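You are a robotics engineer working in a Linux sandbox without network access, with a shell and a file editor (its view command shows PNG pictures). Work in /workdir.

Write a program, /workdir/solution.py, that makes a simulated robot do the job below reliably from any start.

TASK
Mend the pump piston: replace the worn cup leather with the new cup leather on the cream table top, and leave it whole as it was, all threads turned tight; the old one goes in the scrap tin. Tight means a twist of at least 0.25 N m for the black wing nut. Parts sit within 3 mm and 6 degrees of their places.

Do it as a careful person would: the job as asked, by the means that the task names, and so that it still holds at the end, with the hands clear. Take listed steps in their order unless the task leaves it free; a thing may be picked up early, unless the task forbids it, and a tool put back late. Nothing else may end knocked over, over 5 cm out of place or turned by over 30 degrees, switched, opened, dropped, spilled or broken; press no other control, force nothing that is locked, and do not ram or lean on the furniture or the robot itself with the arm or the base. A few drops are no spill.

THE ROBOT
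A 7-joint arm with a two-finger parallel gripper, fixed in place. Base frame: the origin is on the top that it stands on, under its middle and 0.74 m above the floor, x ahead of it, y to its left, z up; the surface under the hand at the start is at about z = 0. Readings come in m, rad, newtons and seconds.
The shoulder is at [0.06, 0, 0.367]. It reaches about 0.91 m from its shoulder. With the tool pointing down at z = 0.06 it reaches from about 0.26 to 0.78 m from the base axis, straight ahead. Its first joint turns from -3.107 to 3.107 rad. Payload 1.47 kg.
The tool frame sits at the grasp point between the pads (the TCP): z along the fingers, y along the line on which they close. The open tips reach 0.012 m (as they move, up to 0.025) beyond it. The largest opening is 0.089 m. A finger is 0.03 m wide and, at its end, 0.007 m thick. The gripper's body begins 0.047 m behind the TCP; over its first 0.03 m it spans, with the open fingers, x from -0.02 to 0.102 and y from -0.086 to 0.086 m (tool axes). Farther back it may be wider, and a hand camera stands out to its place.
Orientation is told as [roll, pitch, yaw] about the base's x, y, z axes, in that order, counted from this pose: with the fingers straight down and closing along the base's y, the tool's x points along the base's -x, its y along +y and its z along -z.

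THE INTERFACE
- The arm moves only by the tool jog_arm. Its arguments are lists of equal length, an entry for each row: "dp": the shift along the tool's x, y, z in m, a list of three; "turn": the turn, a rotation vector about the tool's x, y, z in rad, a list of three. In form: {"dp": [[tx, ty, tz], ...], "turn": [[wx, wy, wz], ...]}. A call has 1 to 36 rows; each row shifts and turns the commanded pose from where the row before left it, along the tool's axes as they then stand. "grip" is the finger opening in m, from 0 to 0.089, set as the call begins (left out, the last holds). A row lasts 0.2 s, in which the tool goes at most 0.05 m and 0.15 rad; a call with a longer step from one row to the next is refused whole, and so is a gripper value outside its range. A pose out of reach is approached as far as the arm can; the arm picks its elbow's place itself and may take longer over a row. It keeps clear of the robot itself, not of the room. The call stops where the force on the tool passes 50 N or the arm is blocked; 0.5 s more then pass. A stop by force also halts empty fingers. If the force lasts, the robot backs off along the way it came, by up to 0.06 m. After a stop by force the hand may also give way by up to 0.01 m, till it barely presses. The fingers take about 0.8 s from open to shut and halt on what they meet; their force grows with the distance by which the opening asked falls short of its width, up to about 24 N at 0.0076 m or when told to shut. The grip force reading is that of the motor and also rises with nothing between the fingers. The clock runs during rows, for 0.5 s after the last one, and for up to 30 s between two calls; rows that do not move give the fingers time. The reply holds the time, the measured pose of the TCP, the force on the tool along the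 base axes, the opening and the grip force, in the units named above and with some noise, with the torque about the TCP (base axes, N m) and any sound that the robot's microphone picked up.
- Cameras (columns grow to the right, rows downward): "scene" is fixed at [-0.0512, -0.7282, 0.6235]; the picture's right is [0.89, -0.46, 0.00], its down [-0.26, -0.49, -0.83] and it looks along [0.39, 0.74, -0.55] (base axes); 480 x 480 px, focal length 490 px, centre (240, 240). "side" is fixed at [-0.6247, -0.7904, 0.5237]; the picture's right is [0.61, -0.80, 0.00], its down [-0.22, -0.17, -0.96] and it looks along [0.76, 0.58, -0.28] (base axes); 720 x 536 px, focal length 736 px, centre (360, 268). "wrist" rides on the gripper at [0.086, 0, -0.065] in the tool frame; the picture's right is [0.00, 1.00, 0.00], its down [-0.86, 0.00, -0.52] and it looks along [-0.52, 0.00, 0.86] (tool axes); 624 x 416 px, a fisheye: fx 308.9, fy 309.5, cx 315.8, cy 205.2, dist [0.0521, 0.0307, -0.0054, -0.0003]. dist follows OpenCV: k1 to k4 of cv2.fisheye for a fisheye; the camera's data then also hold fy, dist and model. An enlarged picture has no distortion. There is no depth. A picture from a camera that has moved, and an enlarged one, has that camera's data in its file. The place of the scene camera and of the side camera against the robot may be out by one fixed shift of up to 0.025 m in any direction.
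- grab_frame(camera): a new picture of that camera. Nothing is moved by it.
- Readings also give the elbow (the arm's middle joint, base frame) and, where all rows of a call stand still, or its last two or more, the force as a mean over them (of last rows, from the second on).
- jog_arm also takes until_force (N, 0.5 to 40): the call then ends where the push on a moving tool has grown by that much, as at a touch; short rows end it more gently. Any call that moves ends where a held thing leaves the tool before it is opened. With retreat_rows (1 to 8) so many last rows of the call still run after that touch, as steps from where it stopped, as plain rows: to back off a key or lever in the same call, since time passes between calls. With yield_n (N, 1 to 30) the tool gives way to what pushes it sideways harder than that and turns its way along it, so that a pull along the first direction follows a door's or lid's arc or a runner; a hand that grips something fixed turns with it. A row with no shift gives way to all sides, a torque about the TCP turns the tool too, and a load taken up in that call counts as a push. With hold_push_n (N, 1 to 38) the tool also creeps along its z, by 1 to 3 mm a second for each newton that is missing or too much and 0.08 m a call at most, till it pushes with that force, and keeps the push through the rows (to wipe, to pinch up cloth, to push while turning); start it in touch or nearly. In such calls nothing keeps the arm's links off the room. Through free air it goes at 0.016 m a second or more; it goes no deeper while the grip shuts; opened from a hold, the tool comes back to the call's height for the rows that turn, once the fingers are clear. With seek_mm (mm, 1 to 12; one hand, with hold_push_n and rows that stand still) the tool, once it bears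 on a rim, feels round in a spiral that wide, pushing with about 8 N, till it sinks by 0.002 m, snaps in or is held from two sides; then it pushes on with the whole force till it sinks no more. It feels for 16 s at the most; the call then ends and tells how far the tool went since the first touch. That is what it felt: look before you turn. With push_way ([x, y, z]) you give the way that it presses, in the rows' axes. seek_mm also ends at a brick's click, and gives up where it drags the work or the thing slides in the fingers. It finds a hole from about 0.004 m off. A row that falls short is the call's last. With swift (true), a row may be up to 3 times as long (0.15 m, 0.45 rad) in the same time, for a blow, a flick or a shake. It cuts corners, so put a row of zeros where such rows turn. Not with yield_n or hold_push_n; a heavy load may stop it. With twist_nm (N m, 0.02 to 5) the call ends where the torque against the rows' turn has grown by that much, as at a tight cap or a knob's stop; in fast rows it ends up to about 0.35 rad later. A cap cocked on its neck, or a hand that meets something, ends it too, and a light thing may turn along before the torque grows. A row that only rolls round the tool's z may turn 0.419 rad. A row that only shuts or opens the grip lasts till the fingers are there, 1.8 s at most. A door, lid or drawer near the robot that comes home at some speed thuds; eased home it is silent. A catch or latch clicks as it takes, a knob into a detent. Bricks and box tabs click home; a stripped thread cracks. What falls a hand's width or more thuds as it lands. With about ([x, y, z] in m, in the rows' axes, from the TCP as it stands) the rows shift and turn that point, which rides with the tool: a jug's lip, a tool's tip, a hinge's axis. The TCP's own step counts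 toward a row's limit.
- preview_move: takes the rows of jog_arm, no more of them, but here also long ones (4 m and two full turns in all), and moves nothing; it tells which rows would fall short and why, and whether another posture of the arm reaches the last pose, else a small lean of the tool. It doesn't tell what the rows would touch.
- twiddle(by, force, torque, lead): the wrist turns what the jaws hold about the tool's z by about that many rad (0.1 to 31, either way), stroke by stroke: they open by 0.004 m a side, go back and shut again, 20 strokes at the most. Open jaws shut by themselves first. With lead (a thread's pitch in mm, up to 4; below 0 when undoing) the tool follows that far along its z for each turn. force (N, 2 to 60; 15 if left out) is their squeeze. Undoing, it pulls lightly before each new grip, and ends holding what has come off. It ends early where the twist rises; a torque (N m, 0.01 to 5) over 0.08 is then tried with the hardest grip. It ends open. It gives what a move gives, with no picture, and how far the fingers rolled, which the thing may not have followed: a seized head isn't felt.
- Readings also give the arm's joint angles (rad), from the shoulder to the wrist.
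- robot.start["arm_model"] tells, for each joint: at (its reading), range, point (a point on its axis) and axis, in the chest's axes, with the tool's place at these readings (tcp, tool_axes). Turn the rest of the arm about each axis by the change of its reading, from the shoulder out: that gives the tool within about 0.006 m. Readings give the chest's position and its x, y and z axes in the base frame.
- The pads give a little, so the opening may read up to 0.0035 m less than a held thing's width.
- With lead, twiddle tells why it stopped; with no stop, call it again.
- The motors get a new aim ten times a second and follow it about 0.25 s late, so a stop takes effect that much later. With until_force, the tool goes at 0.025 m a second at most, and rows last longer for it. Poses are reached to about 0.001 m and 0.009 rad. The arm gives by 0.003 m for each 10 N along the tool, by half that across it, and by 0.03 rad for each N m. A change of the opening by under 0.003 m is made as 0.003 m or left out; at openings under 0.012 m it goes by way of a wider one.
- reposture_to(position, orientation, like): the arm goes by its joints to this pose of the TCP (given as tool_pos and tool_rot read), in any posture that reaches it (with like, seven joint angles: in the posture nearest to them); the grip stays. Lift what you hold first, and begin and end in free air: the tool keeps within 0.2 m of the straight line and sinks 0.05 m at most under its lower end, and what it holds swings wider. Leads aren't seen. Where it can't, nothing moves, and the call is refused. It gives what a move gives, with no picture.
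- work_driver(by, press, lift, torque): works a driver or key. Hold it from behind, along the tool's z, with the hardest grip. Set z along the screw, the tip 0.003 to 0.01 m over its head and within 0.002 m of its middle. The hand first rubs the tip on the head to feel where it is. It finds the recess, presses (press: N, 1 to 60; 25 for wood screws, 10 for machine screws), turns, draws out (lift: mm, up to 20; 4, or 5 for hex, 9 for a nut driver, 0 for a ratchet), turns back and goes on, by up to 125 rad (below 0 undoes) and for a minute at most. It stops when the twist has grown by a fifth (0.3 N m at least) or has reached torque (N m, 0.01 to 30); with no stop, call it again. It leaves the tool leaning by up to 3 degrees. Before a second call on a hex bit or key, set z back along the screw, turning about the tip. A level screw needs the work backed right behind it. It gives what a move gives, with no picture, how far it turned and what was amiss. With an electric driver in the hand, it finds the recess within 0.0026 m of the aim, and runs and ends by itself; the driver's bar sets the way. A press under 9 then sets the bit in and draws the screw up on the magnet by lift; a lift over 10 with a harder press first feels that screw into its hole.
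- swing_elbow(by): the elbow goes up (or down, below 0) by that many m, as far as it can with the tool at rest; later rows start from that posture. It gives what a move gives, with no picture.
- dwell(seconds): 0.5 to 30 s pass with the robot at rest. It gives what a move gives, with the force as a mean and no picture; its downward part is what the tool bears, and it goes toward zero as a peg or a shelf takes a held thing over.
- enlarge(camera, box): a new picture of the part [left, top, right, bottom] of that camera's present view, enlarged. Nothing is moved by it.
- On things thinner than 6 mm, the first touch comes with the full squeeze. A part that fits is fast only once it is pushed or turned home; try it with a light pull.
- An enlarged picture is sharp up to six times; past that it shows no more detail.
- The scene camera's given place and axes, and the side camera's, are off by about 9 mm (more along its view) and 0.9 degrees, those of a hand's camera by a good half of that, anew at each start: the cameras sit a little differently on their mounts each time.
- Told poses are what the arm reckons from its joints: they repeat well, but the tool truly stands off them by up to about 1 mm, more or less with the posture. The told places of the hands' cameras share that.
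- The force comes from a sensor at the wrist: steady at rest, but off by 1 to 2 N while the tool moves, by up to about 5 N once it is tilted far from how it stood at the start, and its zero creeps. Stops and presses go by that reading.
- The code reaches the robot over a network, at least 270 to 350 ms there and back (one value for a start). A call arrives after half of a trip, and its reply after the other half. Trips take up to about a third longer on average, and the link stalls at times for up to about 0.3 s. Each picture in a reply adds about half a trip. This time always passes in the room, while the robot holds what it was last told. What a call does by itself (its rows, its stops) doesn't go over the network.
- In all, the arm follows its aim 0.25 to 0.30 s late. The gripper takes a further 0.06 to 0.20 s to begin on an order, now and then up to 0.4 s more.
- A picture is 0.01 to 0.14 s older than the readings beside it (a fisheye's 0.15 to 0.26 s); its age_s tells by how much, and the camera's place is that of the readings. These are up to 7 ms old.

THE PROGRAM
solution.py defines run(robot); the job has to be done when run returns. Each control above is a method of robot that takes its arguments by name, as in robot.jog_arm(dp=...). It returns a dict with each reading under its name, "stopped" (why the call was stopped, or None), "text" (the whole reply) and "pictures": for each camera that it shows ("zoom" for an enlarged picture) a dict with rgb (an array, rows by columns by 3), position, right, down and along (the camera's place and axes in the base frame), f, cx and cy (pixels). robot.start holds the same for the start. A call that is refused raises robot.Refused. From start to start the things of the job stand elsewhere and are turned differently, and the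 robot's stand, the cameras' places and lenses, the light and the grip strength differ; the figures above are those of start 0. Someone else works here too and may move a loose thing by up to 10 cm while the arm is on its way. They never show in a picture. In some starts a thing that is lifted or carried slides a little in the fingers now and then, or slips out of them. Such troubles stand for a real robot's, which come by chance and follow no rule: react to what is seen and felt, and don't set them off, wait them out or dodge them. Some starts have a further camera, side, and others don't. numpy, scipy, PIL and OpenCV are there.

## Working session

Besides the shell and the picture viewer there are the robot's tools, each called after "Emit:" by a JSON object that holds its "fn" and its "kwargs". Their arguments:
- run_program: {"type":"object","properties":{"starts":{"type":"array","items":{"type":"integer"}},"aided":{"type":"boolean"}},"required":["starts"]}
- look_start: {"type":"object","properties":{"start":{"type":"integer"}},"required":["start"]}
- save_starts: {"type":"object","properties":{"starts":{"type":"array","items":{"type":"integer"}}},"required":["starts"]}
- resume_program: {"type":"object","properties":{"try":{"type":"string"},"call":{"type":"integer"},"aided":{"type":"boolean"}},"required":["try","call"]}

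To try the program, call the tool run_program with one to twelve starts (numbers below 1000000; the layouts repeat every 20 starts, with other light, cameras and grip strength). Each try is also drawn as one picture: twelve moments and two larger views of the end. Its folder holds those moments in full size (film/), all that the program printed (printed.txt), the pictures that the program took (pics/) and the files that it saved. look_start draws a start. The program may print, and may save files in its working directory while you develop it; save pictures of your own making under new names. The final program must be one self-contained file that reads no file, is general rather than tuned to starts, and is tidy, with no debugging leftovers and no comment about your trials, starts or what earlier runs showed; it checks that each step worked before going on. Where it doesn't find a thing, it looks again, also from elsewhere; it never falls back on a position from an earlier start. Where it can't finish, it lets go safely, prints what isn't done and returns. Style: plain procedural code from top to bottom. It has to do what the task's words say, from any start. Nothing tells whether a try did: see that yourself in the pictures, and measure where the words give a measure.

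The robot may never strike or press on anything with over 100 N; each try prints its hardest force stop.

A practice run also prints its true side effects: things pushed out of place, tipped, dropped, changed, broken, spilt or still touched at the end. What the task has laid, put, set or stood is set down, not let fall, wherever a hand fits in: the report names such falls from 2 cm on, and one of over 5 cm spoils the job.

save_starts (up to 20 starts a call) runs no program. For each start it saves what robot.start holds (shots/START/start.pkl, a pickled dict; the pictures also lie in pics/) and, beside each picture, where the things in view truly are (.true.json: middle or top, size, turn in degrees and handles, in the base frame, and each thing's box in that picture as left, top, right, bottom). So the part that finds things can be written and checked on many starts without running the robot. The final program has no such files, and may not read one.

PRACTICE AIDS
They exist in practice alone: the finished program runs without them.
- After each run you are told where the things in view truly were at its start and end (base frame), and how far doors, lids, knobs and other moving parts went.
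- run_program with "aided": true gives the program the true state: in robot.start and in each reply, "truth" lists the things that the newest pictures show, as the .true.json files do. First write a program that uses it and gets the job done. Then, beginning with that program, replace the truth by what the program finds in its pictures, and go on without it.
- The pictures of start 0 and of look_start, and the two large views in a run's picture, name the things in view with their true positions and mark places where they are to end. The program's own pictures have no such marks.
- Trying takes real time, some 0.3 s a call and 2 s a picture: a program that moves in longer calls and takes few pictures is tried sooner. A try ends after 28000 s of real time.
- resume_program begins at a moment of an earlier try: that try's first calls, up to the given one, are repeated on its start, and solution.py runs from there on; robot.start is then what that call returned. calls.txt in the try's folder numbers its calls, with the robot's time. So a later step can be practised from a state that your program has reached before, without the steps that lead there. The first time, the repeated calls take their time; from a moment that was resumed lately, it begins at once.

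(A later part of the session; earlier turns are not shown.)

```bash
cd /workdir; python3 dev/brief.py 052_start358 118 169 | cut -c1-230; grep "^ *#15[0-9]\|^ *#16[0-2]" runs/052_start358/log.txt | cut -c1-200
```

```text
<take_hold True foot [0.0038, 0.0, 0.0253] lean -0.454
<pick_up True
>set_down [[0.3754, -0.1934, 0.0]]
#122 13 {uf4} [0.3824 -0.1963 0.032] [0.0 -0.448 2.59] F [0.0 -0.3 1.1] w 0.05 q [-0.6 0.6 0.1 2.1 -0.1 0.8 0.1] STOP row 12: touch
<set_down True
FIT #126 [0.3757, -0.1914, 0.0075] tilt 0.00 ang 0.000 score 0.88 (cup leather, [0.374, -0.19, 0.008], -21.0, 0)
<take_hold True foot [0.0031, -0.0002, 0.0254] lean -0.447
<pick_up True
>set_down [[0.1744, 0.0115, 0.0]]
#134 13 {uf4} [0.1836 0.0116 0.0324] [0.002 -0.452 -3.047] F [0.2 -0.4 -0.1] w 0.05 q [-0.3 0.3 0.2 3.0 -0.3 0.4 0.2] STOP row 11: touch
<set_down True
>bring ['new leather', 'park', 'parked']
FIT #138 [0.4575, 0.0167, 0.0075] tilt 0.00 ang 0.000 score 0.07 (cup leather, [0.172, 0.012, 0.008], 17.0, 0)
<look_at False
<sightings []
FIT #142 [0.3495, -0.3413, 0.0785] tilt 0.00 ang 0.000 score 0.60 (cup leather, [0.35, -0.34, 0.077], -180.0, 0)
<look_on_rod False
<look_at False
<sightings ...
FIT #155 [0.1745, 0.0119, 0.0075] tilt 0.00 ang 0.000 score 0.85 (cup leather, [0.172, 0.012, 0.008], 17.0, 0)
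<grip_stance [0.1034, -0.45, 18.8396]
<take_hold True foot [0.0036, -0.0002, 0.0258] lean -0.447
<pick_up True
>set_down [[0.3754, -0.1934, 0.0]]
#164 13 {uf4} [0.3825 -0.1983 0.0327] [0.004 -0.449 2.588] F [-0.1 -0.1 1.3] w 0.05 q [-0.6 0.6 0.1 2.1 -0.1 0.8 0.0] STOP row 11: touch
<set_down True
FIT #168 [0.3755, -0.1933, 0.0075] tilt 0.00 ang 0.000 score 0.89 (cup leather, [0.374, -0.192, 0.008], -20.0, 0)
      #150 353.0 8 {'grip': 0.089} [0.4195, 0.2162, 0.4205] [0.0, 0.553, -2.599] F [0.2, 0.6, -0.5] M -0.05 w 0.0887 q [0.1, -0.6, 0.4, 2.5, 0.4, 0.7, -0.3] 
      #152 356.1 8 {'grip': 0.089} [0.2246, 0.3872, 0.4194] [-0.003, 0.552, -1.978] F [-0.1, 0.4, 0.0] M -0.03 w 0.0887 q [0.5, -0.7, 0.5, 2.5, 0.6, 0.8, -0.4] 
      #154 361.0 16  [0.2591, 0.0344, 0.1812] [0.002, -0.445, -2.962] F [0.3, -0.3, -0.1] M -0.04 w 0.0887 q [-0.1, -0.3, 0.3, 2.8, 0.1, 1.1, -0.1] 
      #156 363.4 4 {'grip': 0.072} [0.1824, 0.0126, 0.18] [0.0, -0.454, -3.04] F [0.2, -0.5, -0.2] M -0.05 w 0.072 q [-0.1, -0.6, 0.3, 3.0, 0.2, 1.2, -0.1] 
      #157 370.4 31 {'until_force': 4} [0.183, 0.0118, 0.0299] [0.004, -0.447, -3.042] F [0.2, -0.4, -0.1] M -0.03 w 0.072 q [-0.2, 0.3, 0.2, 3.0, -0.3, 0.3, 0.2] 
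      #158 371.8 2  [0.183, 0.0133, 0.0307] [-0.005, -0.45, -3.039] F [0.2, -0.4, -0.1] M -0.03 w 0.072 q [-0.2, 0.3, 0.2, 3.0, -0.3, 0.3, 0.2] 
      #159 373.0 2  [0.182, 0.0126, 0.032] [0.003, -0.445, -3.034] F [0.3, -0.5, -0.2] M -0.02 w 0.072 q [-0.2, 0.3, 0.2, 3.0, -0.3, 0.3, 0.2] 
      #160 374.8 2 {'grip': 0.0} [0.1824, 0.0126, 0.0323] [0.001, -0.447, -3.033] F [0.24, -0.28, 2.09] M -0.01 w 0.05 q [-0.2, 0.3, 0.2, 3.0, -0.3, 0.3, 0.2] 
      #161 376.6 5  [0.1828, 0.0128, 0.1794] [0.007, -0.452, -3.033] F [0.2, -0.4, -0.4] M -0.03 w 0.05 q [-0.2, -0.6, 0.4, 3.0, 0.2, 1.2, -0.2] 
      #162 380.3 11  [0.3808, -0.1988, 0.179] [0.0, -0.448, 2.588] F [0.0, -0.2, 0.2] M -0.02 w 0.05 q [-0.6, 0.3, 0.1, 2.1, -0.0, 1.2, 0.0] 
```

```bash
cd /workdir && cp dev/main.py dev/main_v12.py && cp dev/main.py solution.py && python3 -m py_compile solution.py && diff dev/main_v11.py solution.py; awk 'length>120' solution.py | wc -l; grep -n -i "truth\|open(\|pickle\|start [0-9]\|TODO\|debug" solution.py; python3 -m pyflakes solution.py 2>&1 | head
```

```text
31a32,33
> FAR = 0.79              # past this distance from the shoulder the hand has to lean more to reach the table
> FAR_LEANS = (0.45, 0.6, 0.75)
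427c429
<                  dark=(light < -0.9) & (red < 1.1) & (yellow < 0.4))
---
>                  dark=(light < np.where(table, -0.9, -0.5)) & (red < 1.1) & (yellow < 0.4))
446c448
<     score[(apart(grid, SHOULDER) > 0.85) | (apart(grid, SHOULDER) < 0.16) | (abs(azimuth(grid)) > 2.3)] = 0
---
>     score[(apart(grid, SHOULDER) > 0.85) | (apart(grid, SHOULDER) < 0.11) | (abs(azimuth(grid)) > 2.3)] = 0
628c630,631
<     spots = np.array([around(a, r, 0) for a in np.arange(-1.7, 1.5, 0.05) for r in radii])
---
>     spots = np.array([around(a, r, 0) for a in np.arange(-1.7, 1.7, 0.05) for r in radii])
>     spots = spots[apart(spots, st.rod) < 0.5]
738c741,742
<     """Look closely for a thing near a spot and note how it lies; tell whether it is there."""
---
>     """Look closely for a thing near a spot and note how it lies; tell whether it is there.
>     The hand stays high if the arm has to pass over something tall."""
745c749,750
<     travel(spot * FLAT + ray / ray[2] * (CARRY + 0.04 * (thing is st.tin)), heading, lean)
---
>     screened = free_space(at_height(np.linspace((SHOULDER + spot) / 2, spot, 30), 0.2)).min() < 0.005
>     travel(spot * FLAT + ray / ray[2] * (HIGH if screened else CARRY + 0.04 * (thing is st.tin)), heading, lean)
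875c880
<                       headings, wish)
---
>                       headings, wish, FAR_LEANS if apart(item.place, SHOULDER) > FAR else LEANS)
0
python3.13: No module named pyflakes
```

Emit:
{"fn": "run_program", "kwargs": {"starts": [420,421,422,423,424,425,426,427,428,429,430,431]}}

```text
start 420: the program ran to its end; ended at 725 s after 332 calls; force stops 0; side effects: none; picture: runs/053_start420/film.png
truly, at the start (base frame, m): valve cage middle [0.34, -0.25, 0.028], turned -90.0 degrees; cup leather middle [0.221, -0.172, 0.008], turned 17.0 degrees; brass spacer middle [0.34, -0.25, 0.057], turned -90.0 degrees; cup leather middle [0.34, -0.25, 0.077], turned -90.0 degrees; iron keeper middle [0.34, -0.25, 0.086], turned -90.0 degrees; black wing nut middle [0.34, -0.25, 0.108], turned -90.0 degrees; worn cup leather middle [0.34, -0.25, 0.048], turned -90.0 degrees; scrap tin top [0.242, 0.02, 0.004], turned -86.0 degrees; pump piston leaflet middle [0.555, -0.252, 0.133], turned -97.0 degrees; scrap tin middle [0.242, 0.02, 0.018], turned -86.0 degrees
truly, at the end (base frame, m): valve cage middle [0.34, -0.25, 0.028], turned -90.0 degrees; cup leather middle [0.34, -0.25, 0.047], turned -68.0 degrees; brass spacer middle [0.341, -0.25, 0.057], turned -89.0 degrees; cup leather middle [0.34, -0.25, 0.077], turned -90.0 degrees; iron keeper middle [0.341, -0.249, 0.086], turned -87.0 degrees; black wing nut middle [0.34, -0.25, 0.108], turned 20.0 degrees; worn cup leather middle [0.243, 0.021, 0.012], turned 47.0 degrees; scrap tin top [0.243, 0.02, 0.004], turned -86.0 degrees; pump piston leaflet middle [0.555, -0.252, 0.133], turned -97.0 degrees; scrap tin middle [0.243, 0.02, 0.018], turned -86.0 degrees
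The piston is mended.

start 421: the program ran to its end; ended at 780 s after 366 calls; force stops 0; side effects: none; picture: runs/053_start421/film.png
truly, at the start (base frame, m): valve cage middle [0.29, -0.2, 0.028], turned -90.0 degrees; cup leather middle [0.156, -0.181, 0.008], turned -114.0 degrees; brass spacer middle [0.29, -0.2, 0.057], turned -90.0 degrees; cup leather middle [0.29, -0.2, 0.077], turned -90.0 degrees; iron keeper middle [0.29, -0.2, 0.086], turned -90.0 degrees; black wing nut middle [0.29, -0.2, 0.108], turned -90.0 degrees; worn cup leather middle [0.29, -0.2, 0.048], turned -90.0 degrees; scrap tin top [0.312, 0.019, 0.004], turned -96.0 degrees; scrap tin middle [0.312, 0.019, 0.018], turned -96.0 degrees; pump piston leaflet middle [0.542, -0.155, 0.133], turned -87.0 degrees; pump handle middle [0.4, 0.435, 0.012], turned -90.0 degrees
truly, at the end (base frame, m): valve cage middle [0.29, -0.2, 0.028], turned -90.0 degrees; cup leather middle [0.29, -0.2, 0.047], turned 122.0 degrees; brass spacer middle [0.29, -0.201, 0.057], turned -86.0 degrees; cup leather middle [0.29, -0.2, 0.077], turned -95.0 degrees; iron keeper middle [0.291, -0.2, 0.086], turned -86.0 degrees; black wing nut middle [0.29, -0.2, 0.108], turned 19.0 degrees; worn cup leather middle [0.312, 0.019, 0.012], turned 19.0 degrees; scrap tin top [0.312, 0.019, 0.004], turned -96.0 degrees; pump piston leaflet middle [0.542, -0.155, 0.133], turned -87.0 degrees; scrap tin middle [0.312, 0.019, 0.018], turned -96.0 degrees
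The piston is mended.

start 422: the program ran to its end; ended at 710 s after 324 calls; force stops 0; side effects: none; picture: runs/053_start422/film.png
truly, at the start (base frame, m): valve cage middle [0.134, -0.276, 0.028], turned -135.0 degrees; cup leather middle [0.229, -0.119, 0.008], turned 87.0 degrees; brass spacer middle [0.134, -0.276, 0.057], turned -135.0 degrees; cup leather middle [0.134, -0.276, 0.077], turned -135.0 degrees; iron keeper middle [0.134, -0.276, 0.086], turned -135.0 degrees; black wing nut middle [0.134, -0.276, 0.108], turned -135.0 degrees; worn cup leather middle [0.134, -0.276, 0.048], turned -135.0 degrees; scrap tin top [0.328, 0.055, 0.004], turned -131.0 degrees; scrap tin middle [0.328, 0.055, 0.018], turned -131.0 degrees; pump handle middle [0.661, 0.095, 0.012], turned -135.0 degrees
truly, at the end (base frame, m): valve cage middle [0.134, -0.276, 0.028], turned -135.0 degrees; cup leather middle [0.135, -0.276, 0.047], turned -35.0 degrees; brass spacer middle [0.134, -0.275, 0.057], turned -135.0 degrees; cup leather middle [0.134, -0.276, 0.077], turned -132.0 degrees; iron keeper middle [0.135, -0.276, 0.086], turned -125.0 degrees; black wing nut middle [0.134, -0.276, 0.108], turned -28.0 degrees; worn cup leather middle [0.33, 0.055, 0.012], turned 19.0 degrees; scrap tin top [0.328, 0.055, 0.004], turned -131.0 degrees; pump piston leaflet middle [0.309, -0.44, 0.133], turned -134.0 degrees
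The piston is mended.

start 423: the program ran to its end; ended at 842 s after 378 calls; force stops 0; side effects: none; picture: runs/053_start423/film.png
truly, at the start (base frame, m): valve cage middle [0.39, -0.1, 0.028], turned -90.0 degrees; cup leather middle [0.288, -0.109, 0.008], turned -36.0 degrees; brass spacer middle [0.39, -0.1, 0.057], turned -90.0 degrees; cup leather middle [0.39, -0.1, 0.077], turned -90.0 degrees; iron keeper middle [0.39, -0.1, 0.086], turned -90.0 degrees; black wing nut middle [0.39, -0.1, 0.108], turned -90.0 degrees; worn cup leather middle [0.39, -0.1, 0.048], turned -90.0 degrees; scrap tin top [0.335, 0.213, 0.004], turned -63.0 degrees; scrap tin middle [0.335, 0.213, 0.018], turned -63.0 degrees; pump handle middle [0.5, 0.535, 0.012], turned -90.0 degrees
truly, at the end (base frame, m): valve cage middle [0.39, -0.1, 0.028], turned -90.0 degrees; cup leather middle [0.39, -0.101, 0.047], turned -94.0 degrees; brass spacer middle [0.39, -0.099, 0.057], turned -83.0 degrees; cup leather middle [0.391, -0.099, 0.077], turned -94.0 degrees; iron keeper middle [0.389, -0.099, 0.086], turned -92.0 degrees; black wing nut middle [0.39, -0.1, 0.108], turned -135.0 degrees; worn cup leather middle [0.334, 0.213, 0.012], turned 69.0 degrees; scrap tin top [0.335, 0.213, 0.004], turned -63.0 degrees; pump piston leaflet middle [0.602, -0.066, 0.133], turned -106.0 degrees; scrap tin middle [0.335, 0.213, 0.018], turned -63.0 degrees
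The piston is mended.

start 424: the program ran to its end; ended at 694 s after 342 calls; force stops 0; side effects: none; picture: runs/053_start424/film.png
truly, at the start (base frame, m): valve cage middle [0.34, -0.1, 0.028], turned -90.0 degrees; cup leather middle [0.251, -0.095, 0.008], turned 167.0 degrees; brass spacer middle [0.34, -0.1, 0.057], turned -90.0 degrees; cup leather middle [0.34, -0.1, 0.077], turned -90.0 degrees; iron keeper middle [0.34, -0.1, 0.086], turned -90.0 degrees; black wing nut middle [0.34, -0.1, 0.108], turned -90.0 degrees; worn cup leather middle [0.34, -0.1, 0.048], turned -90.0 degrees; scrap tin top [0.289, 0.232, 0.004], turned -130.0 degrees; pump barrel middle [0.64, -0.5, 0.13], turned -90.0 degrees; pump piston leaflet middle [0.608, -0.133, 0.133], turned -85.0 degrees; tallow pot middle [0.34, -0.53, 0.031], turned -90.0 degrees
truly, at the end (base frame, m): valve cage middle [0.34, -0.1, 0.028], turned -90.0 degrees; cup leather middle [0.341, -0.1, 0.047], turned -156.0 degrees; brass spacer middle [0.34, -0.1, 0.057], turned -95.0 degrees; cup leather middle [0.34, -0.099, 0.077], turned -99.0 degrees; iron keeper middle [0.341, -0.1, 0.086], turned -95.0 degrees; black wing nut middle [0.34, -0.1, 0.108], turned 45.0 degrees; worn cup leather middle [0.29, 0.23, 0.012], turned 3.0 degrees; scrap tin top [0.289, 0.232, 0.004], turned -130.0 degrees; pump piston leaflet middle [0.608, -0.133, 0.133], turned -85.0 degrees
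The piston is mended.

start 425: the program ran to its end; ended at 693 s after 323 calls; force stops 0; side effects: none; picture: runs/053_start425/film.png
truly, at the start (base frame, m): valve cage middle [0.34, 0.35, 0.028], turned -90.0 degrees; cup leather middle [0.245, 0.155, 0.008], turned -36.0 degrees; brass spacer middle [0.34, 0.35, 0.057], turned -90.0 degrees; cup leather middle [0.34, 0.35, 0.077], turned -90.0 degrees; iron keeper middle [0.34, 0.35, 0.086], turned -90.0 degrees; black wing nut middle [0.34, 0.35, 0.108], turned -90.0 degrees; worn cup leather middle [0.34, 0.35, 0.048], turned -90.0 degrees; scrap tin top [0.332, 0.659, 0.004], turned -92.0 degrees
truly, at the end (base frame, m): valve cage middle [0.34, 0.35, 0.028], turned -90.0 degrees; cup leather middle [0.34, 0.35, 0.047], turned -117.0 degrees; brass spacer middle [0.339, 0.35, 0.057], turned -87.0 degrees; cup leather middle [0.34, 0.35, 0.077], turned -93.0 degrees; iron keeper middle [0.339, 0.35, 0.086], turned -88.0 degrees; black wing nut middle [0.34, 0.35, 0.108], turned -84.0 degrees; worn cup leather middle [0.331, 0.66, 0.012], turned -30.0 degrees; scrap tin top [0.332, 0.659, 0.004], turned -92.0 degrees; pump piston leaflet middle [0.552, 0.405, 0.133], turned -102.0 degrees; scrap tin middle [0.332, 0.659, 0.018], turned -92.0 degrees
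The piston is mended.

start 426: the program ran to its end; ended at 734 s after 344 calls; force stops 0; side effects: none; picture: runs/053_start426/film.png
truly, at the start (base frame, m): valve cage middle [0.39, -0.15, 0.028], turned -90.0 degrees; cup leather middle [0.425, -0.055, 0.008], turned -100.0 degrees; brass spacer middle [0.39, -0.15, 0.057], turned -90.0 degrees; cup leather middle [0.39, -0.15, 0.077], turned -90.0 degrees; iron keeper middle [0.39, -0.15, 0.086], turned -90.0 degrees; black wing nut middle [0.39, -0.15, 0.108], turned -90.0 degrees; worn cup leather middle [0.39, -0.15, 0.048], turned -90.0 degrees; scrap tin top [0.271, 0.211, 0.004], turned -73.0 degrees; scrap tin middle [0.271, 0.211, 0.018], turned -73.0 degrees; pump piston leaflet middle [0.62, -0.003, 0.133], turned -81.0 degrees
truly, at the end (base frame, m): valve cage middle [0.391, -0.15, 0.028], turned -92.0 degrees; cup leather middle [0.391, -0.15, 0.047], turned 77.0 degrees; brass spacer middle [0.391, -0.149, 0.057], turned -100.0 degrees; cup leather middle [0.39, -0.15, 0.077], turned -59.0 degrees; iron keeper middle [0.391, -0.149, 0.086], turned 170.0 degrees; black wing nut middle [0.39, -0.15, 0.108], turned 39.0 degrees; worn cup leather middle [0.271, 0.212, 0.012], turned 68.0 degrees; scrap tin top [0.271, 0.211, 0.004], turned -73.0 degrees; pump piston leaflet middle [0.62, -0.003, 0.133], turned -81.0 degrees
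The piston is mended.

start 427: the program ran to its end; ended at 707 s after 332 calls; force stops 0; side effects: none; picture: runs/053_start427/film.png
truly, at the start (base frame, m): valve cage middle [0.34, 0.35, 0.028], turned -90.0 degrees; cup leather middle [0.347, 0.252, 0.008], turned 12.0 degrees; brass spacer middle [0.34, 0.35, 0.057], turned -90.0 degrees; cup leather middle [0.34, 0.35, 0.077], turned -90.0 degrees; iron keeper middle [0.34, 0.35, 0.086], turned -90.0 degrees; black wing nut middle [0.34, 0.35, 0.108], turned -90.0 degrees; worn cup leather middle [0.34, 0.35, 0.048], turned -90.0 degrees; scrap tin top [0.225, 0.621, 0.004], turned -96.0 degrees; pump piston leaflet middle [0.572, 0.419, 0.133], turned -87.0 degrees; pump barrel middle [0.64, -0.05, 0.13], turned -90.0 degrees
truly, at the end (base frame, m): valve cage middle [0.341, 0.35, 0.028], turned -87.0 degrees; cup leather middle [0.34, 0.35, 0.047], turned 69.0 degrees; brass spacer middle [0.34, 0.351, 0.057], turned -89.0 degrees; cup leather middle [0.34, 0.35, 0.077], turned -93.0 degrees; iron keeper middle [0.34, 0.351, 0.086], turned -89.0 degrees; black wing nut middle [0.34, 0.35, 0.108], turned 105.0 degrees; worn cup leather middle [0.226, 0.621, 0.012], turned -40.0 degrees; scrap tin top [0.225, 0.621, 0.004], turned -96.0 degrees; pump piston leaflet middle [0.572, 0.419, 0.133], turned -87.0 degrees; scrap tin middle [0.225, 0.621, 0.018], turned -96.0 degrees
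The piston is mended.

start 428: the program ran to its end; ended at 762 s after 336 calls; force stops 0; side effects: none; picture: runs/053_start428/film.png
truly, at the start (base frame, m): valve cage middle [0.29, -0.15, 0.028], turned -90.0 degrees; cup leather middle [0.153, -0.319, 0.008], turned -43.0 degrees; brass spacer middle [0.29, -0.15, 0.057], turned -90.0 degrees; cup leather middle [0.29, -0.15, 0.077], turned -90.0 degrees; iron keeper middle [0.29, -0.15, 0.086], turned -90.0 degrees; black wing nut middle [0.29, -0.15, 0.108], turned -90.0 degrees; worn cup leather middle [0.29, -0.15, 0.048], turned -90.0 degrees; scrap tin top [0.289, 0.106, 0.004], turned -86.0 degrees; pump piston leaflet middle [0.518, -0.076, 0.133], turned -73.0 degrees; pump barrel middle [0.59, -0.55, 0.13], turned -90.0 degrees
truly, at the end (base frame, m): valve cage middle [0.29, -0.15, 0.028], turned -89.0 degrees; cup leather middle [0.289, -0.15, 0.047], turned -84.0 degrees; brass spacer middle [0.29, -0.149, 0.057], turned -99.0 degrees; cup leather middle [0.291, -0.15, 0.077], turned -88.0 degrees; iron keeper middle [0.29, -0.15, 0.086], turned -89.0 degrees; black wing nut middle [0.29, -0.15, 0.108], turned 32.0 degrees; worn cup leather middle [0.289, 0.107, 0.012], turned -164.0 degrees; scrap tin top [0.289, 0.106, 0.004], turned -86.0 degrees; pump piston leaflet middle [0.518, -0.076, 0.133], turned -73.0 degrees; scrap tin middle [0.289, 0.106, 0.018], turned -86.0 degrees
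The piston is mended.

start 429: the program ran to its end; ended at 692 s after 324 calls; force stops 0; side effects: none; picture: runs/053_start429/film.png
truly, at the start (base frame, m): valve cage middle [0.559, 0.007, 0.028], turned -135.0 degrees; cup leather middle [0.474, -0.1, 0.008], turned -78.0 degrees; brass spacer middle [0.559, 0.007, 0.057], turned -135.0 degrees; cup leather middle [0.559, 0.007, 0.077], turned -135.0 degrees; iron keeper middle [0.559, 0.007, 0.086], turned -135.0 degrees; black wing nut middle [0.559, 0.007, 0.108], turned -135.0 degrees; worn cup leather middle [0.559, 0.007, 0.048], turned -135.0 degrees; scrap tin top [0.697, 0.257, 0.004], turned -134.0 degrees
truly, at the end (base frame, m): valve cage middle [0.559, 0.007, 0.028], turned -135.0 degrees; cup leather middle [0.559, 0.008, 0.047], turned -164.0 degrees; brass spacer middle [0.559, 0.007, 0.057], turned -135.0 degrees; cup leather middle [0.559, 0.007, 0.077], turned -135.0 degrees; iron keeper middle [0.559, 0.008, 0.086], turned -135.0 degrees; black wing nut middle [0.559, 0.007, 0.108], turned -117.0 degrees; worn cup leather middle [0.699, 0.256, 0.012], turned -67.0 degrees; scrap tin top [0.697, 0.257, 0.004], turned -134.0 degrees; pump piston leaflet middle [0.866, 0.022, 0.133], turned -128.0 degrees; scrap tin middle [0.697, 0.257, 0.018], turned -134.0 degrees
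The piston is mended.

start 430: the program ran to its end; ended at 685 s after 322 calls; force stops 0; side effects: none; picture: runs/053_start430/film.png
truly, at the start (base frame, m): valve cage middle [0.4, -0.39, 0.028], turned -180.0 degrees; cup leather middle [0.3, -0.366, 0.008], turned 83.0 degrees; brass spacer middle [0.4, -0.39, 0.057], turned -180.0 degrees; cup leather middle [0.4, -0.39, 0.077], turned -180.0 degrees; iron keeper middle [0.4, -0.39, 0.086], turned -180.0 degrees; black wing nut middle [0.4, -0.39, 0.108], turned -180.0 degrees; worn cup leather middle [0.4, -0.39, 0.048], turned -180.0 degrees; scrap tin top [0.633, -0.266, 0.004], turned -155.0 degrees; tallow pot middle [-0.03, -0.39, 0.031], turned -180.0 degrees; pump barrel middle [0.0, -0.69, 0.13], turned -180.0 degrees
truly, at the end (base frame, m): valve cage middle [0.4, -0.39, 0.028], turned 180.0 degrees; cup leather middle [0.4, -0.39, 0.047], turned 130.0 degrees; brass spacer middle [0.4, -0.391, 0.057], turned 176.0 degrees; cup leather middle [0.4, -0.39, 0.077], turned -176.0 degrees; iron keeper middle [0.4, -0.391, 0.086], turned 176.0 degrees; black wing nut middle [0.4, -0.39, 0.108], turned 10.0 degrees; worn cup leather middle [0.633, -0.265, 0.012], turned -83.0 degrees; scrap tin top [0.633, -0.266, 0.004], turned -155.0 degrees; pump piston leaflet middle [0.491, -0.628, 0.133], turned 177.0 degrees; scrap tin middle [0.633, -0.266, 0.018], turned -155.0 degrees
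The piston is mended.

start 431: the program ran to its end; ended at 782 s after 352 calls; force stops 0; side effects: none; picture: runs/053_start431/film.png
truly, at the start (base frame, m): valve cage middle [0.3, -0.39, 0.028], turned -180.0 degrees; cup leather middle [0.079, -0.373, 0.008], turned -171.0 degrees; brass spacer middle [0.3, -0.39, 0.057], turned -180.0 degrees; cup leather middle [0.3, -0.39, 0.077], turned -180.0 degrees; iron keeper middle [0.3, -0.39, 0.086], turned -180.0 degrees; black wing nut middle [0.3, -0.39, 0.108], turned -180.0 degrees; worn cup leather middle [0.3, -0.39, 0.048], turned -180.0 degrees; scrap tin top [0.613, -0.286, 0.004], turned 143.0 degrees; tallow pot middle [-0.13, -0.39, 0.031], turned 180.0 degrees
truly, at the end (base frame, m): valve cage middle [0.3, -0.39, 0.028], turned 180.0 degrees; cup leather middle [0.3, -0.391, 0.047], turned 129.0 degrees; brass spacer middle [0.301, -0.39, 0.057], turned 180.0 degrees; cup leather middle [0.3, -0.39, 0.077], turned 169.0 degrees; iron keeper middle [0.3, -0.391, 0.086], turned 179.0 degrees; black wing nut middle [0.3, -0.39, 0.108], turned -11.0 degrees; worn cup leather middle [0.616, -0.285, 0.012], turned -9.0 degrees; scrap tin top [0.613, -0.286, 0.004], turned 143.0 degrees; pump piston leaflet middle [0.441, -0.642, 0.133], turned 167.0 degrees
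The piston is mended.
```

Emit:
{"fn": "run_program", "kwargs": {"starts": [432,433,434,435,436,437,438,439,446,454,457,462]}}

```text
start 432: the program ran to its end; ended at 698 s after 331 calls; force stops 0; side effects: none; picture: runs/054_start432/film.png
truly, at the start (base frame, m): valve cage middle [0.3, -0.39, 0.028], turned -180.0 degrees; cup leather middle [0.357, -0.48, 0.008], turned -62.0 degrees; brass spacer middle [0.3, -0.39, 0.057], turned -180.0 degrees; cup leather middle [0.3, -0.39, 0.077], turned -180.0 degrees; iron keeper middle [0.3, -0.39, 0.086], turned -180.0 degrees; black wing nut middle [0.3, -0.39, 0.108], turned -180.0 degrees; worn cup leather middle [0.3, -0.39, 0.048], turned -180.0 degrees; scrap tin top [0.592, -0.356, 0.004], turned 151.0 degrees; scrap tin middle [0.592, -0.356, 0.018], turned 151.0 degrees
truly, at the end (base frame, m): valve cage middle [0.3, -0.39, 0.028], turned 180.0 degrees; cup leather middle [0.3, -0.39, 0.047], turned 79.0 degrees; brass spacer middle [0.3, -0.391, 0.057], turned 179.0 degrees; cup leather middle [0.3, -0.39, 0.077], turned 178.0 degrees; iron keeper middle [0.3, -0.39, 0.086], turned 180.0 degrees; black wing nut middle [0.3, -0.39, 0.108], turned 3.0 degrees; worn cup leather middle [0.593, -0.358, 0.012], turned -126.0 degrees; scrap tin top [0.592, -0.356, 0.004], turned 151.0 degrees; pump piston leaflet middle [0.505, -0.656, 0.133], turned -179.0 degrees; scrap tin middle [0.592, -0.356, 0.018], turned 151.0 degrees
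The piston is mended.

start 433: the program ran to its end; ended at 856 s after 387 calls; force stops 0; side effects: none; picture: runs/054_start433/film.png
truly, at the start (base frame, m): valve cage middle [0.4, -0.39, 0.028], turned -180.0 degrees; cup leather middle [0.148, -0.436, 0.008], turned 37.0 degrees; brass spacer middle [0.4, -0.39, 0.057], turned -180.0 degrees; cup leather middle [0.4, -0.39, 0.077], turned -180.0 degrees; iron keeper middle [0.4, -0.39, 0.086], turned -180.0 degrees; black wing nut middle [0.4, -0.39, 0.108], turned -180.0 degrees; worn cup leather middle [0.4, -0.39, 0.048], turned -180.0 degrees; scrap tin top [0.685, -0.261, 0.004], turned -158.0 degrees; scrap tin middle [0.685, -0.261, 0.018], turned -158.0 degrees
truly, at the end (base frame, m): valve cage middle [0.4, -0.39, 0.028], turned -180.0 degrees; cup leather middle [0.401, -0.39, 0.047], turned -127.0 degrees; brass spacer middle [0.401, -0.39, 0.057], turned 176.0 degrees; cup leather middle [0.4, -0.39, 0.077], turned 180.0 degrees; iron keeper middle [0.401, -0.39, 0.086], turned 177.0 degrees; black wing nut middle [0.4, -0.39, 0.108], turned 174.0 degrees; worn cup leather middle [0.686, -0.259, 0.012], turned -80.0 degrees; scrap tin top [0.685, -0.261, 0.004], turned -158.0 degrees; pump piston leaflet middle [0.614, -0.652, 0.133], turned -168.0 degrees; scrap tin middle [0.685, -0.261, 0.018], turned -158.0 degrees
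The piston is mended.

start 434: the program ran to its end; ended at 765 s after 340 calls; force stops 0; side effects: none; picture: runs/054_start434/film.png
truly, at the start (base frame, m): valve cage middle [0.629, -0.078, 0.028], turned -45.0 degrees; cup leather middle [0.812, -0.117, 0.008], turned -83.0 degrees; brass spacer middle [0.629, -0.078, 0.057], turned -45.0 degrees; cup leather middle [0.629, -0.078, 0.077], turned -45.0 degrees; iron keeper middle [0.629, -0.078, 0.086], turned -45.0 degrees; black wing nut middle [0.629, -0.078, 0.108], turned -45.0 degrees; worn cup leather middle [0.629, -0.078, 0.048], turned -45.0 degrees; scrap tin top [0.325, 0.162, 0.004], turned -16.0 degrees; scrap tin middle [0.325, 0.162, 0.018], turned -16.0 degrees; pump piston leaflet middle [0.647, 0.21, 0.133], turned -32.0 degrees; pump handle middle [0.258, 0.449, 0.012], turned -45.0 degrees
truly, at the end (base frame, m): valve cage middle [0.629, -0.078, 0.028], turned -45.0 degrees; cup leather middle [0.63, -0.077, 0.047], turned -174.0 degrees; brass spacer middle [0.63, -0.078, 0.057], turned -45.0 degrees; cup leather middle [0.629, -0.077, 0.077], turned -43.0 degrees; iron keeper middle [0.629, -0.078, 0.086], turned -71.0 degrees; black wing nut middle [0.629, -0.078, 0.108], turned 57.0 degrees; worn cup leather middle [0.325, 0.163, 0.012], turned 103.0 degrees; scrap tin top [0.325, 0.162, 0.004], turned -16.0 degrees; pump piston leaflet middle [0.647, 0.21, 0.133], turned -32.0 degrees
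The piston is mended.

start 435: the program ran to its end; ended at 784 s after 369 calls; force stops 0; side effects: none; picture: runs/054_start435/film.png
truly, at the start (base frame, m): valve cage middle [0.39, -0.25, 0.028], turned -90.0 degrees; cup leather middle [0.163, -0.314, 0.008], turned -111.0 degrees; brass spacer middle [0.39, -0.25, 0.057], turned -90.0 degrees; cup leather middle [0.39, -0.25, 0.077], turned -90.0 degrees; iron keeper middle [0.39, -0.25, 0.086], turned -90.0 degrees; black wing nut middle [0.39, -0.25, 0.108], turned -90.0 degrees; worn cup leather middle [0.39, -0.25, 0.048], turned -90.0 degrees; scrap tin top [0.351, 0.021, 0.004], turned -65.0 degrees; tallow pot middle [0.39, -0.68, 0.031], turned -90.0 degrees
truly, at the end (base frame, m): valve cage middle [0.39, -0.25, 0.028], turned -90.0 degrees; cup leather middle [0.39, -0.25, 0.047], turned -163.0 degrees; brass spacer middle [0.391, -0.25, 0.057], turned -60.0 degrees; cup leather middle [0.39, -0.251, 0.077], turned -93.0 degrees; iron keeper middle [0.39, -0.249, 0.086], turned -151.0 degrees; black wing nut middle [0.39, -0.25, 0.108], turned 21.0 degrees; worn cup leather middle [0.351, 0.021, 0.012], turned 40.0 degrees; scrap tin top [0.351, 0.021, 0.004], turned -65.0 degrees; pump piston leaflet middle [0.599, -0.021, 0.133], turned -94.0 degrees; scrap tin middle [0.351, 0.021, 0.018], turned -65.0 degrees
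The piston is mended.

start 436: the program ran to its end; ended at 736 s after 336 calls; force stops 0; side effects: none; picture: runs/054_start436/film.png
truly, at the start (base frame, m): valve cage middle [0.3, -0.39, 0.028], turned -180.0 degrees; cup leather middle [0.151, -0.382, 0.008], turned -145.0 degrees; brass spacer middle [0.3, -0.39, 0.057], turned -180.0 degrees; cup leather middle [0.3, -0.39, 0.077], turned -180.0 degrees; iron keeper middle [0.3, -0.39, 0.086], turned -180.0 degrees; black wing nut middle [0.3, -0.39, 0.108], turned -180.0 degrees; worn cup leather middle [0.3, -0.39, 0.048], turned -180.0 degrees; scrap tin top [0.633, -0.351, 0.004], turned -151.0 degrees
truly, at the end (base frame, m): valve cage middle [0.3, -0.39, 0.028], turned 180.0 degrees; cup leather middle [0.3, -0.39, 0.047], turned 178.0 degrees; brass spacer middle [0.3, -0.39, 0.057], turned 174.0 degrees; cup leather middle [0.3, -0.39, 0.077], turned 179.0 degrees; iron keeper middle [0.3, -0.391, 0.086], turned 176.0 degrees; black wing nut middle [0.3, -0.39, 0.108], turned -174.0 degrees; worn cup leather middle [0.632, -0.35, 0.012], turned -64.0 degrees; scrap tin top [0.633, -0.351, 0.004], turned -151.0 degrees; pump piston leaflet middle [0.366, -0.595, 0.133], turned 171.0 degrees
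The piston is mended.

start 437: the program ran to its end; ended at 736 s after 351 calls; force stops 0; side effects: none; picture: runs/054_start437/film.png
truly, at the start (base frame, m): valve cage middle [0.39, -0.1, 0.028], turned -90.0 degrees; cup leather middle [0.457, -0.101, 0.008], turned -149.0 degrees; brass spacer middle [0.39, -0.1, 0.057], turned -90.0 degrees; cup leather middle [0.39, -0.1, 0.077], turned -90.0 degrees; iron keeper middle [0.39, -0.1, 0.086], turned -90.0 degrees; black wing nut middle [0.39, -0.1, 0.108], turned -90.0 degrees; worn cup leather middle [0.39, -0.1, 0.048], turned -90.0 degrees; scrap tin top [0.269, 0.151, 0.004], turned -82.0 degrees; pump piston leaflet middle [0.619, 0.067, 0.133], turned -93.0 degrees; scrap tin middle [0.269, 0.151, 0.018], turned -82.0 degrees
truly, at the end (base frame, m): valve cage middle [0.39, -0.1, 0.028], turned -90.0 degrees; cup leather middle [0.391, -0.1, 0.047], turned 129.0 degrees; brass spacer middle [0.389, -0.1, 0.057], turned -62.0 degrees; cup leather middle [0.39, -0.1, 0.077], turned -95.0 degrees; iron keeper middle [0.391, -0.1, 0.086], turned -101.0 degrees; black wing nut middle [0.39, -0.1, 0.108], turned 31.0 degrees; worn cup leather middle [0.27, 0.151, 0.012], turned 47.0 degrees; scrap tin top [0.269, 0.151, 0.004], turned -82.0 degrees; pump piston leaflet middle [0.619, 0.067, 0.133], turned -93.0 degrees; scrap tin middle [0.269, 0.151, 0.018], turned -82.0 degrees
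The piston is mended.

start 438: the program ran to its end; ended at 682 s after 319 calls; force stops 0; side effects: none; picture: runs/054_start438/film.png
truly, at the start (base frame, m): valve cage middle [0.35, -0.34, 0.028], turned -180.0 degrees; cup leather middle [0.235, -0.097, 0.008], turned -2.0 degrees; brass spacer middle [0.35, -0.34, 0.057], turned -180.0 degrees; cup leather middle [0.35, -0.34, 0.077], turned -180.0 degrees; iron keeper middle [0.35, -0.34, 0.086], turned -180.0 degrees; black wing nut middle [0.35, -0.34, 0.108], turned -180.0 degrees; worn cup leather middle [0.35, -0.34, 0.048], turned -180.0 degrees; scrap tin top [0.678, -0.26, 0.004], turned -151.0 degrees
truly, at the end (base frame, m): valve cage middle [0.35, -0.34, 0.028], turned 180.0 degrees; cup leather middle [0.351, -0.34, 0.047], turned -111.0 degrees; brass spacer middle [0.351, -0.34, 0.057], turned 175.0 degrees; cup leather middle [0.35, -0.34, 0.077], turned -178.0 degrees; iron keeper middle [0.351, -0.34, 0.086], turned 176.0 degrees; black wing nut middle [0.35, -0.34, 0.108], turned -176.0 degrees; worn cup leather middle [0.679, -0.259, 0.012], turned -71.0 degrees; scrap tin top [0.678, -0.26, 0.004], turned -151.0 degrees; pump piston leaflet middle [0.486, -0.605, 0.133], turned -169.0 degrees
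The piston is mended.

start 439: the program ran to its end; ended at 732 s after 352 calls; force stops 1, the hardest at 50 N; side effects: none; picture: runs/054_start439/film.png
truly, at the start (base frame, m): valve cage middle [0.29, -0.25, 0.028], turned -90.0 degrees; cup leather middle [0.24, -0.432, 0.008], turned 115.0 degrees; brass spacer middle [0.29, -0.25, 0.057], turned -90.0 degrees; cup leather middle [0.29, -0.25, 0.077], turned -90.0 degrees; iron keeper middle [0.29, -0.25, 0.086], turned -90.0 degrees; black wing nut middle [0.29, -0.25, 0.108], turned -90.0 degrees; worn cup leather middle [0.29, -0.25, 0.048], turned -90.0 degrees; scrap tin top [0.217, 0.085, 0.004], turned -63.0 degrees; pump piston leaflet middle [0.522, -0.244, 0.133], turned -98.0 degrees; tallow pot middle [0.29, -0.68, 0.031], turned -90.0 degrees
truly, at the end (base frame, m): valve cage middle [0.29, -0.25, 0.028], turned -90.0 degrees; cup leather middle [0.29, -0.25, 0.047], turned 50.0 degrees; brass spacer middle [0.291, -0.25, 0.057], turned -92.0 degrees; cup leather middle [0.29, -0.25, 0.077], turned -82.0 degrees; iron keeper middle [0.291, -0.25, 0.086], turned -93.0 degrees; black wing nut middle [0.29, -0.25, 0.108], turned 16.0 degrees; worn cup leather middle [0.218, 0.084, 0.012], turned 58.0 degrees; scrap tin top [0.217, 0.085, 0.004], turned -63.0 degrees; pump piston leaflet middle [0.522, -0.244, 0.133], turned -98.0 degrees
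The piston is mended.

start 446: the program ran to its end; ended at 715 s after 328 calls; force stops 0; side effects: none; picture: runs/054_start446/film.png
truly, at the start (base frame, m): valve cage middle [0.39, -0.15, 0.028], turned -90.0 degrees; cup leather middle [0.425, -0.055, 0.008], turned -100.0 degrees; brass spacer middle [0.39, -0.15, 0.057], turned -90.0 degrees; cup leather middle [0.39, -0.15, 0.077], turned -90.0 degrees; iron keeper middle [0.39, -0.15, 0.086], turned -90.0 degrees; black wing nut middle [0.39, -0.15, 0.108], turned -90.0 degrees; worn cup leather middle [0.39, -0.15, 0.048], turned -90.0 degrees; scrap tin top [0.271, 0.211, 0.004], turned -73.0 degrees; pump piston leaflet middle [0.62, -0.003, 0.133], turned -81.0 degrees; scrap tin middle [0.271, 0.211, 0.018], turned -73.0 degrees
truly, at the end (base frame, m): valve cage middle [0.391, -0.15, 0.028], turned -103.0 degrees; cup leather middle [0.391, -0.15, 0.047], turned 77.0 degrees; brass spacer middle [0.391, -0.15, 0.057], turned -93.0 degrees; cup leather middle [0.391, -0.15, 0.077], turned -91.0 degrees; iron keeper middle [0.39, -0.149, 0.086], turned -91.0 degrees; black wing nut middle [0.39, -0.15, 0.108], turned 40.0 degrees; worn cup leather middle [0.271, 0.214, 0.012], turned 73.0 degrees; scrap tin top [0.271, 0.211, 0.004], turned -73.0 degrees; pump piston leaflet middle [0.62, -0.003, 0.133], turned -81.0 degrees
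The piston is mended.

start 454: the program ran to its end; ended at 745 s after 339 calls; force stops 0; side effects: none; picture: runs/054_start454/film.png
truly, at the start (base frame, m): valve cage middle [0.629, -0.078, 0.028], turned -45.0 degrees; cup leather middle [0.812, -0.117, 0.008], turned -83.0 degrees; brass spacer middle [0.629, -0.078, 0.057], turned -45.0 degrees; cup leather middle [0.629, -0.078, 0.077], turned -45.0 degrees; iron keeper middle [0.629, -0.078, 0.086], turned -45.0 degrees; black wing nut middle [0.629, -0.078, 0.108], turned -45.0 degrees; worn cup leather middle [0.629, -0.078, 0.048], turned -45.0 degrees; scrap tin top [0.325, 0.162, 0.004], turned -16.0 degrees; pump piston leaflet middle [0.647, 0.21, 0.133], turned -32.0 degrees; scrap tin middle [0.325, 0.162, 0.018], turned -16.0 degrees
truly, at the end (base frame, m): valve cage middle [0.629, -0.078, 0.028], turned -45.0 degrees; cup leather middle [0.63, -0.078, 0.047], turned -174.0 degrees; brass spacer middle [0.629, -0.077, 0.057], turned -47.0 degrees; cup leather middle [0.629, -0.078, 0.077], turned 0.0 degrees; iron keeper middle [0.63, -0.078, 0.086], turned -45.0 degrees; black wing nut middle [0.629, -0.078, 0.108], turned 58.0 degrees; worn cup leather middle [0.325, 0.163, 0.012], turned 103.0 degrees; scrap tin top [0.325, 0.162, 0.004], turned -16.0 degrees; pump piston leaflet middle [0.647, 0.21, 0.133], turned -32.0 degrees
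The piston is mended.

start 457: the program ran to its end; ended at 848 s after 397 calls; force stops 0; side effects: none; picture: runs/054_start457/film.png
truly, at the start (base frame, m): valve cage middle [0.39, -0.1, 0.028], turned -90.0 degrees; cup leather middle [0.457, -0.101, 0.008], turned -149.0 degrees; brass spacer middle [0.39, -0.1, 0.057], turned -90.0 degrees; cup leather middle [0.39, -0.1, 0.077], turned -90.0 degrees; iron keeper middle [0.39, -0.1, 0.086], turned -90.0 degrees; black wing nut middle [0.39, -0.1, 0.108], turned -90.0 degrees; worn cup leather middle [0.39, -0.1, 0.048], turned -90.0 degrees; scrap tin top [0.269, 0.151, 0.004], turned -82.0 degrees
truly, at the end (base frame, m): valve cage middle [0.391, -0.1, 0.028], turned -99.0 degrees; cup leather middle [0.391, -0.1, 0.047], turned 119.0 degrees; brass spacer middle [0.391, -0.1, 0.057], turned -106.0 degrees; cup leather middle [0.39, -0.099, 0.077], turned -93.0 degrees; iron keeper middle [0.389, -0.1, 0.086], turned -92.0 degrees; black wing nut middle [0.39, -0.1, 0.108], turned 47.0 degrees; worn cup leather middle [0.27, 0.151, 0.012], turned 50.0 degrees; scrap tin top [0.269, 0.151, 0.004], turned -82.0 degrees; pump piston leaflet middle [0.619, 0.067, 0.133], turned -93.0 degrees; scrap tin middle [0.269, 0.151, 0.018], turned -82.0 degrees
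The piston is mended.

start 462: the program ran to its end; ended at 742 s after 338 calls; force stops 0; side effects: none; picture: runs/054_start462/film.png
truly, at the start (base frame, m): valve cage middle [0.134, -0.276, 0.028], turned -135.0 degrees; cup leather middle [0.229, -0.119, 0.008], turned 87.0 degrees; brass spacer middle [0.134, -0.276, 0.057], turned -135.0 degrees; cup leather middle [0.134, -0.276, 0.077], turned -135.0 degrees; iron keeper middle [0.134, -0.276, 0.086], turned -135.0 degrees; black wing nut middle [0.134, -0.276, 0.108], turned -135.0 degrees; worn cup leather middle [0.134, -0.276, 0.048], turned -135.0 degrees; scrap tin top [0.328, 0.055, 0.004], turned -131.0 degrees; pump piston leaflet middle [0.309, -0.44, 0.133], turned -134.0 degrees
truly, at the end (base frame, m): valve cage middle [0.134, -0.276, 0.028], turned -135.0 degrees; cup leather middle [0.135, -0.276, 0.047], turned -43.0 degrees; brass spacer middle [0.134, -0.276, 0.057], turned -145.0 degrees; cup leather middle [0.134, -0.276, 0.077], turned -130.0 degrees; iron keeper middle [0.135, -0.276, 0.086], turned -120.0 degrees; black wing nut middle [0.134, -0.276, 0.108], turned -10.0 degrees; worn cup leather middle [0.326, 0.056, 0.012], turned 10.0 degrees; scrap tin top [0.328, 0.055, 0.004], turned -131.0 degrees; pump piston leaflet middle [0.309, -0.44, 0.133], turned -134.0 degrees
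The piston is mended.
```

View /workdir/runs/053_start423/film.png

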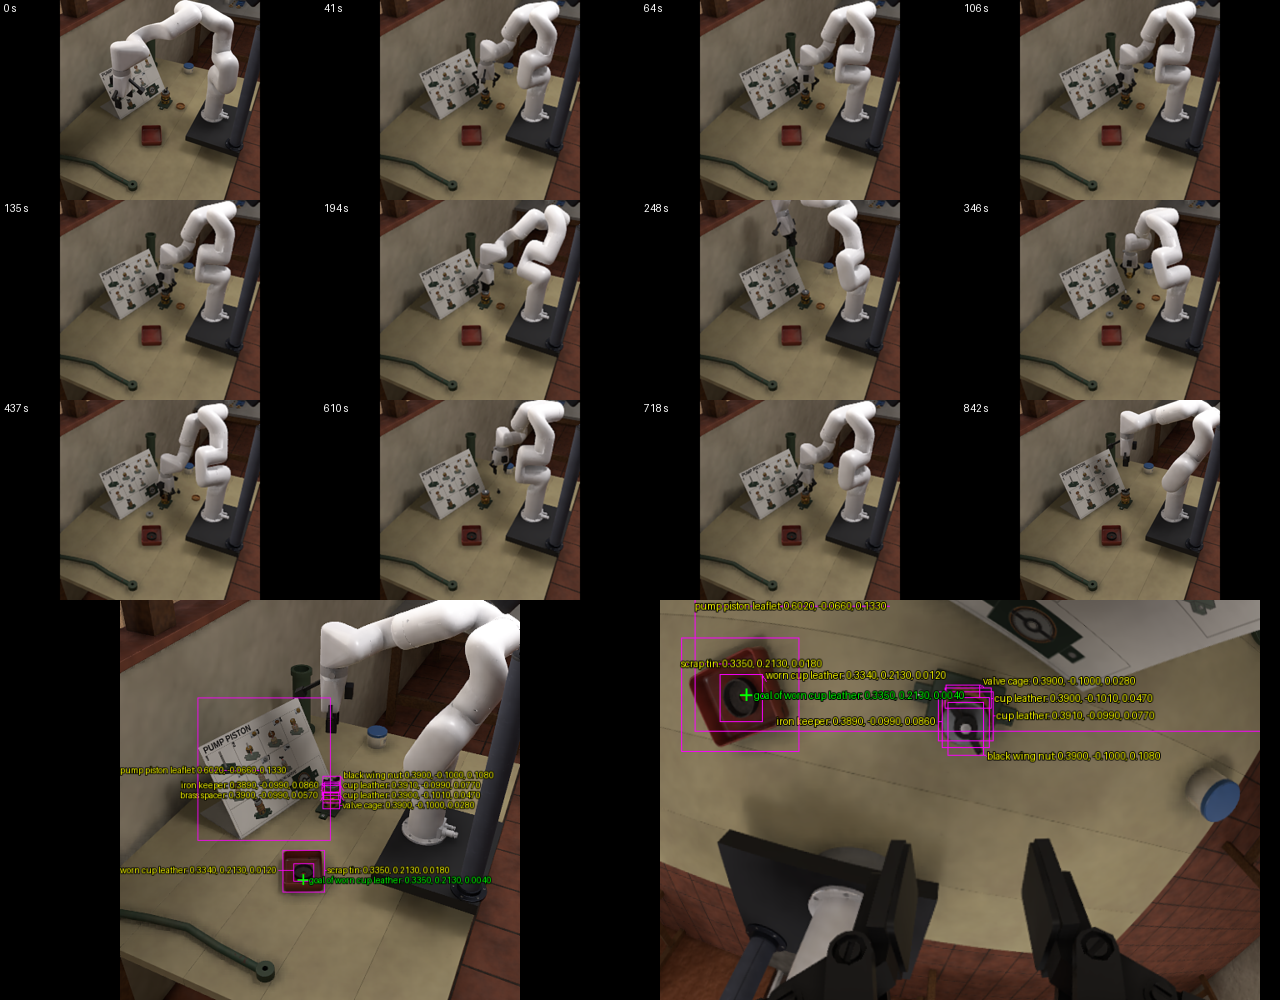

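```bash
cd /workdir; ls runs/054_start439; head -5 runs/054_start439/calls.txt | cut -c1-250; grep -n -i "50 N\|force on the tool pass\|blocked\|force" runs/054_start439/calls.txt | head -20 | cut -c1-250; ls runs/054_start439/pics | head -80 | tr '\n' ' '
```

```text
calls.txt
film
film.png
pics
printed.txt
solution.py
1 1.1 s jog_arm
2 3.4 s jog_arm
3 4.5 s reposture_to
4 7.7 s jog_arm
5 8.1 s grab_frame
000_scene.json 000_scene.png 000_side.json 000_side.png 000_wrist.json 000_wrist.png 006_wrist.json 006_wrist.png 008_wrist.json 008_wrist.png 011_wrist.json 011_wrist.png 013_wrist.json 013_wrist.png 016_wrist.json 016_wrist.png 019_zoom.json 019_zoom.png 021_zoom.json 021_zoom.png 024_zoom.json 024_zoom.png 026_zoom.json 026_zoom.png 029_zoom.json 029_zoom.png 032_zoom.json 032_zoom.png 034_zoom.json 034_zoom.png 037_zoom.json 037_zoom.png 141_zoom.json 141_zoom.png 144_zoom.json 144_zoom.png 157_zoom.json 157_zoom.png 159_zoom.json 159_zoom.png 173_zoom.json 173_zoom.png 175_wrist.json 175_wrist.png 177_zoom.json 177_zoom.png 193_zoom.json 193_zoom.png 195_zoom.json 195_zoom.png 210_zoom.json 210_zoom.png 213_zoom.json 213_zoom.png 215_zoom.json 215_zoom.png 224_zoom.json 224_zoom.png 231_zoom.json 231_zoom.png 233_zoom.json 233_zoom.png 236_zoom.json 236_zoom.png 243_zoom.json 243_zoom.png 250_zoom.json 250_zoom.png 252_zoom.json 252_zoom.png 260_zoom.json 260_zoom.png 272_zoom.json 272_zoom.png 274_zoom.json 274_zoom.png 284_zoom.json 284_zoom.png 295_zoom.json 295_zoom.png 
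```

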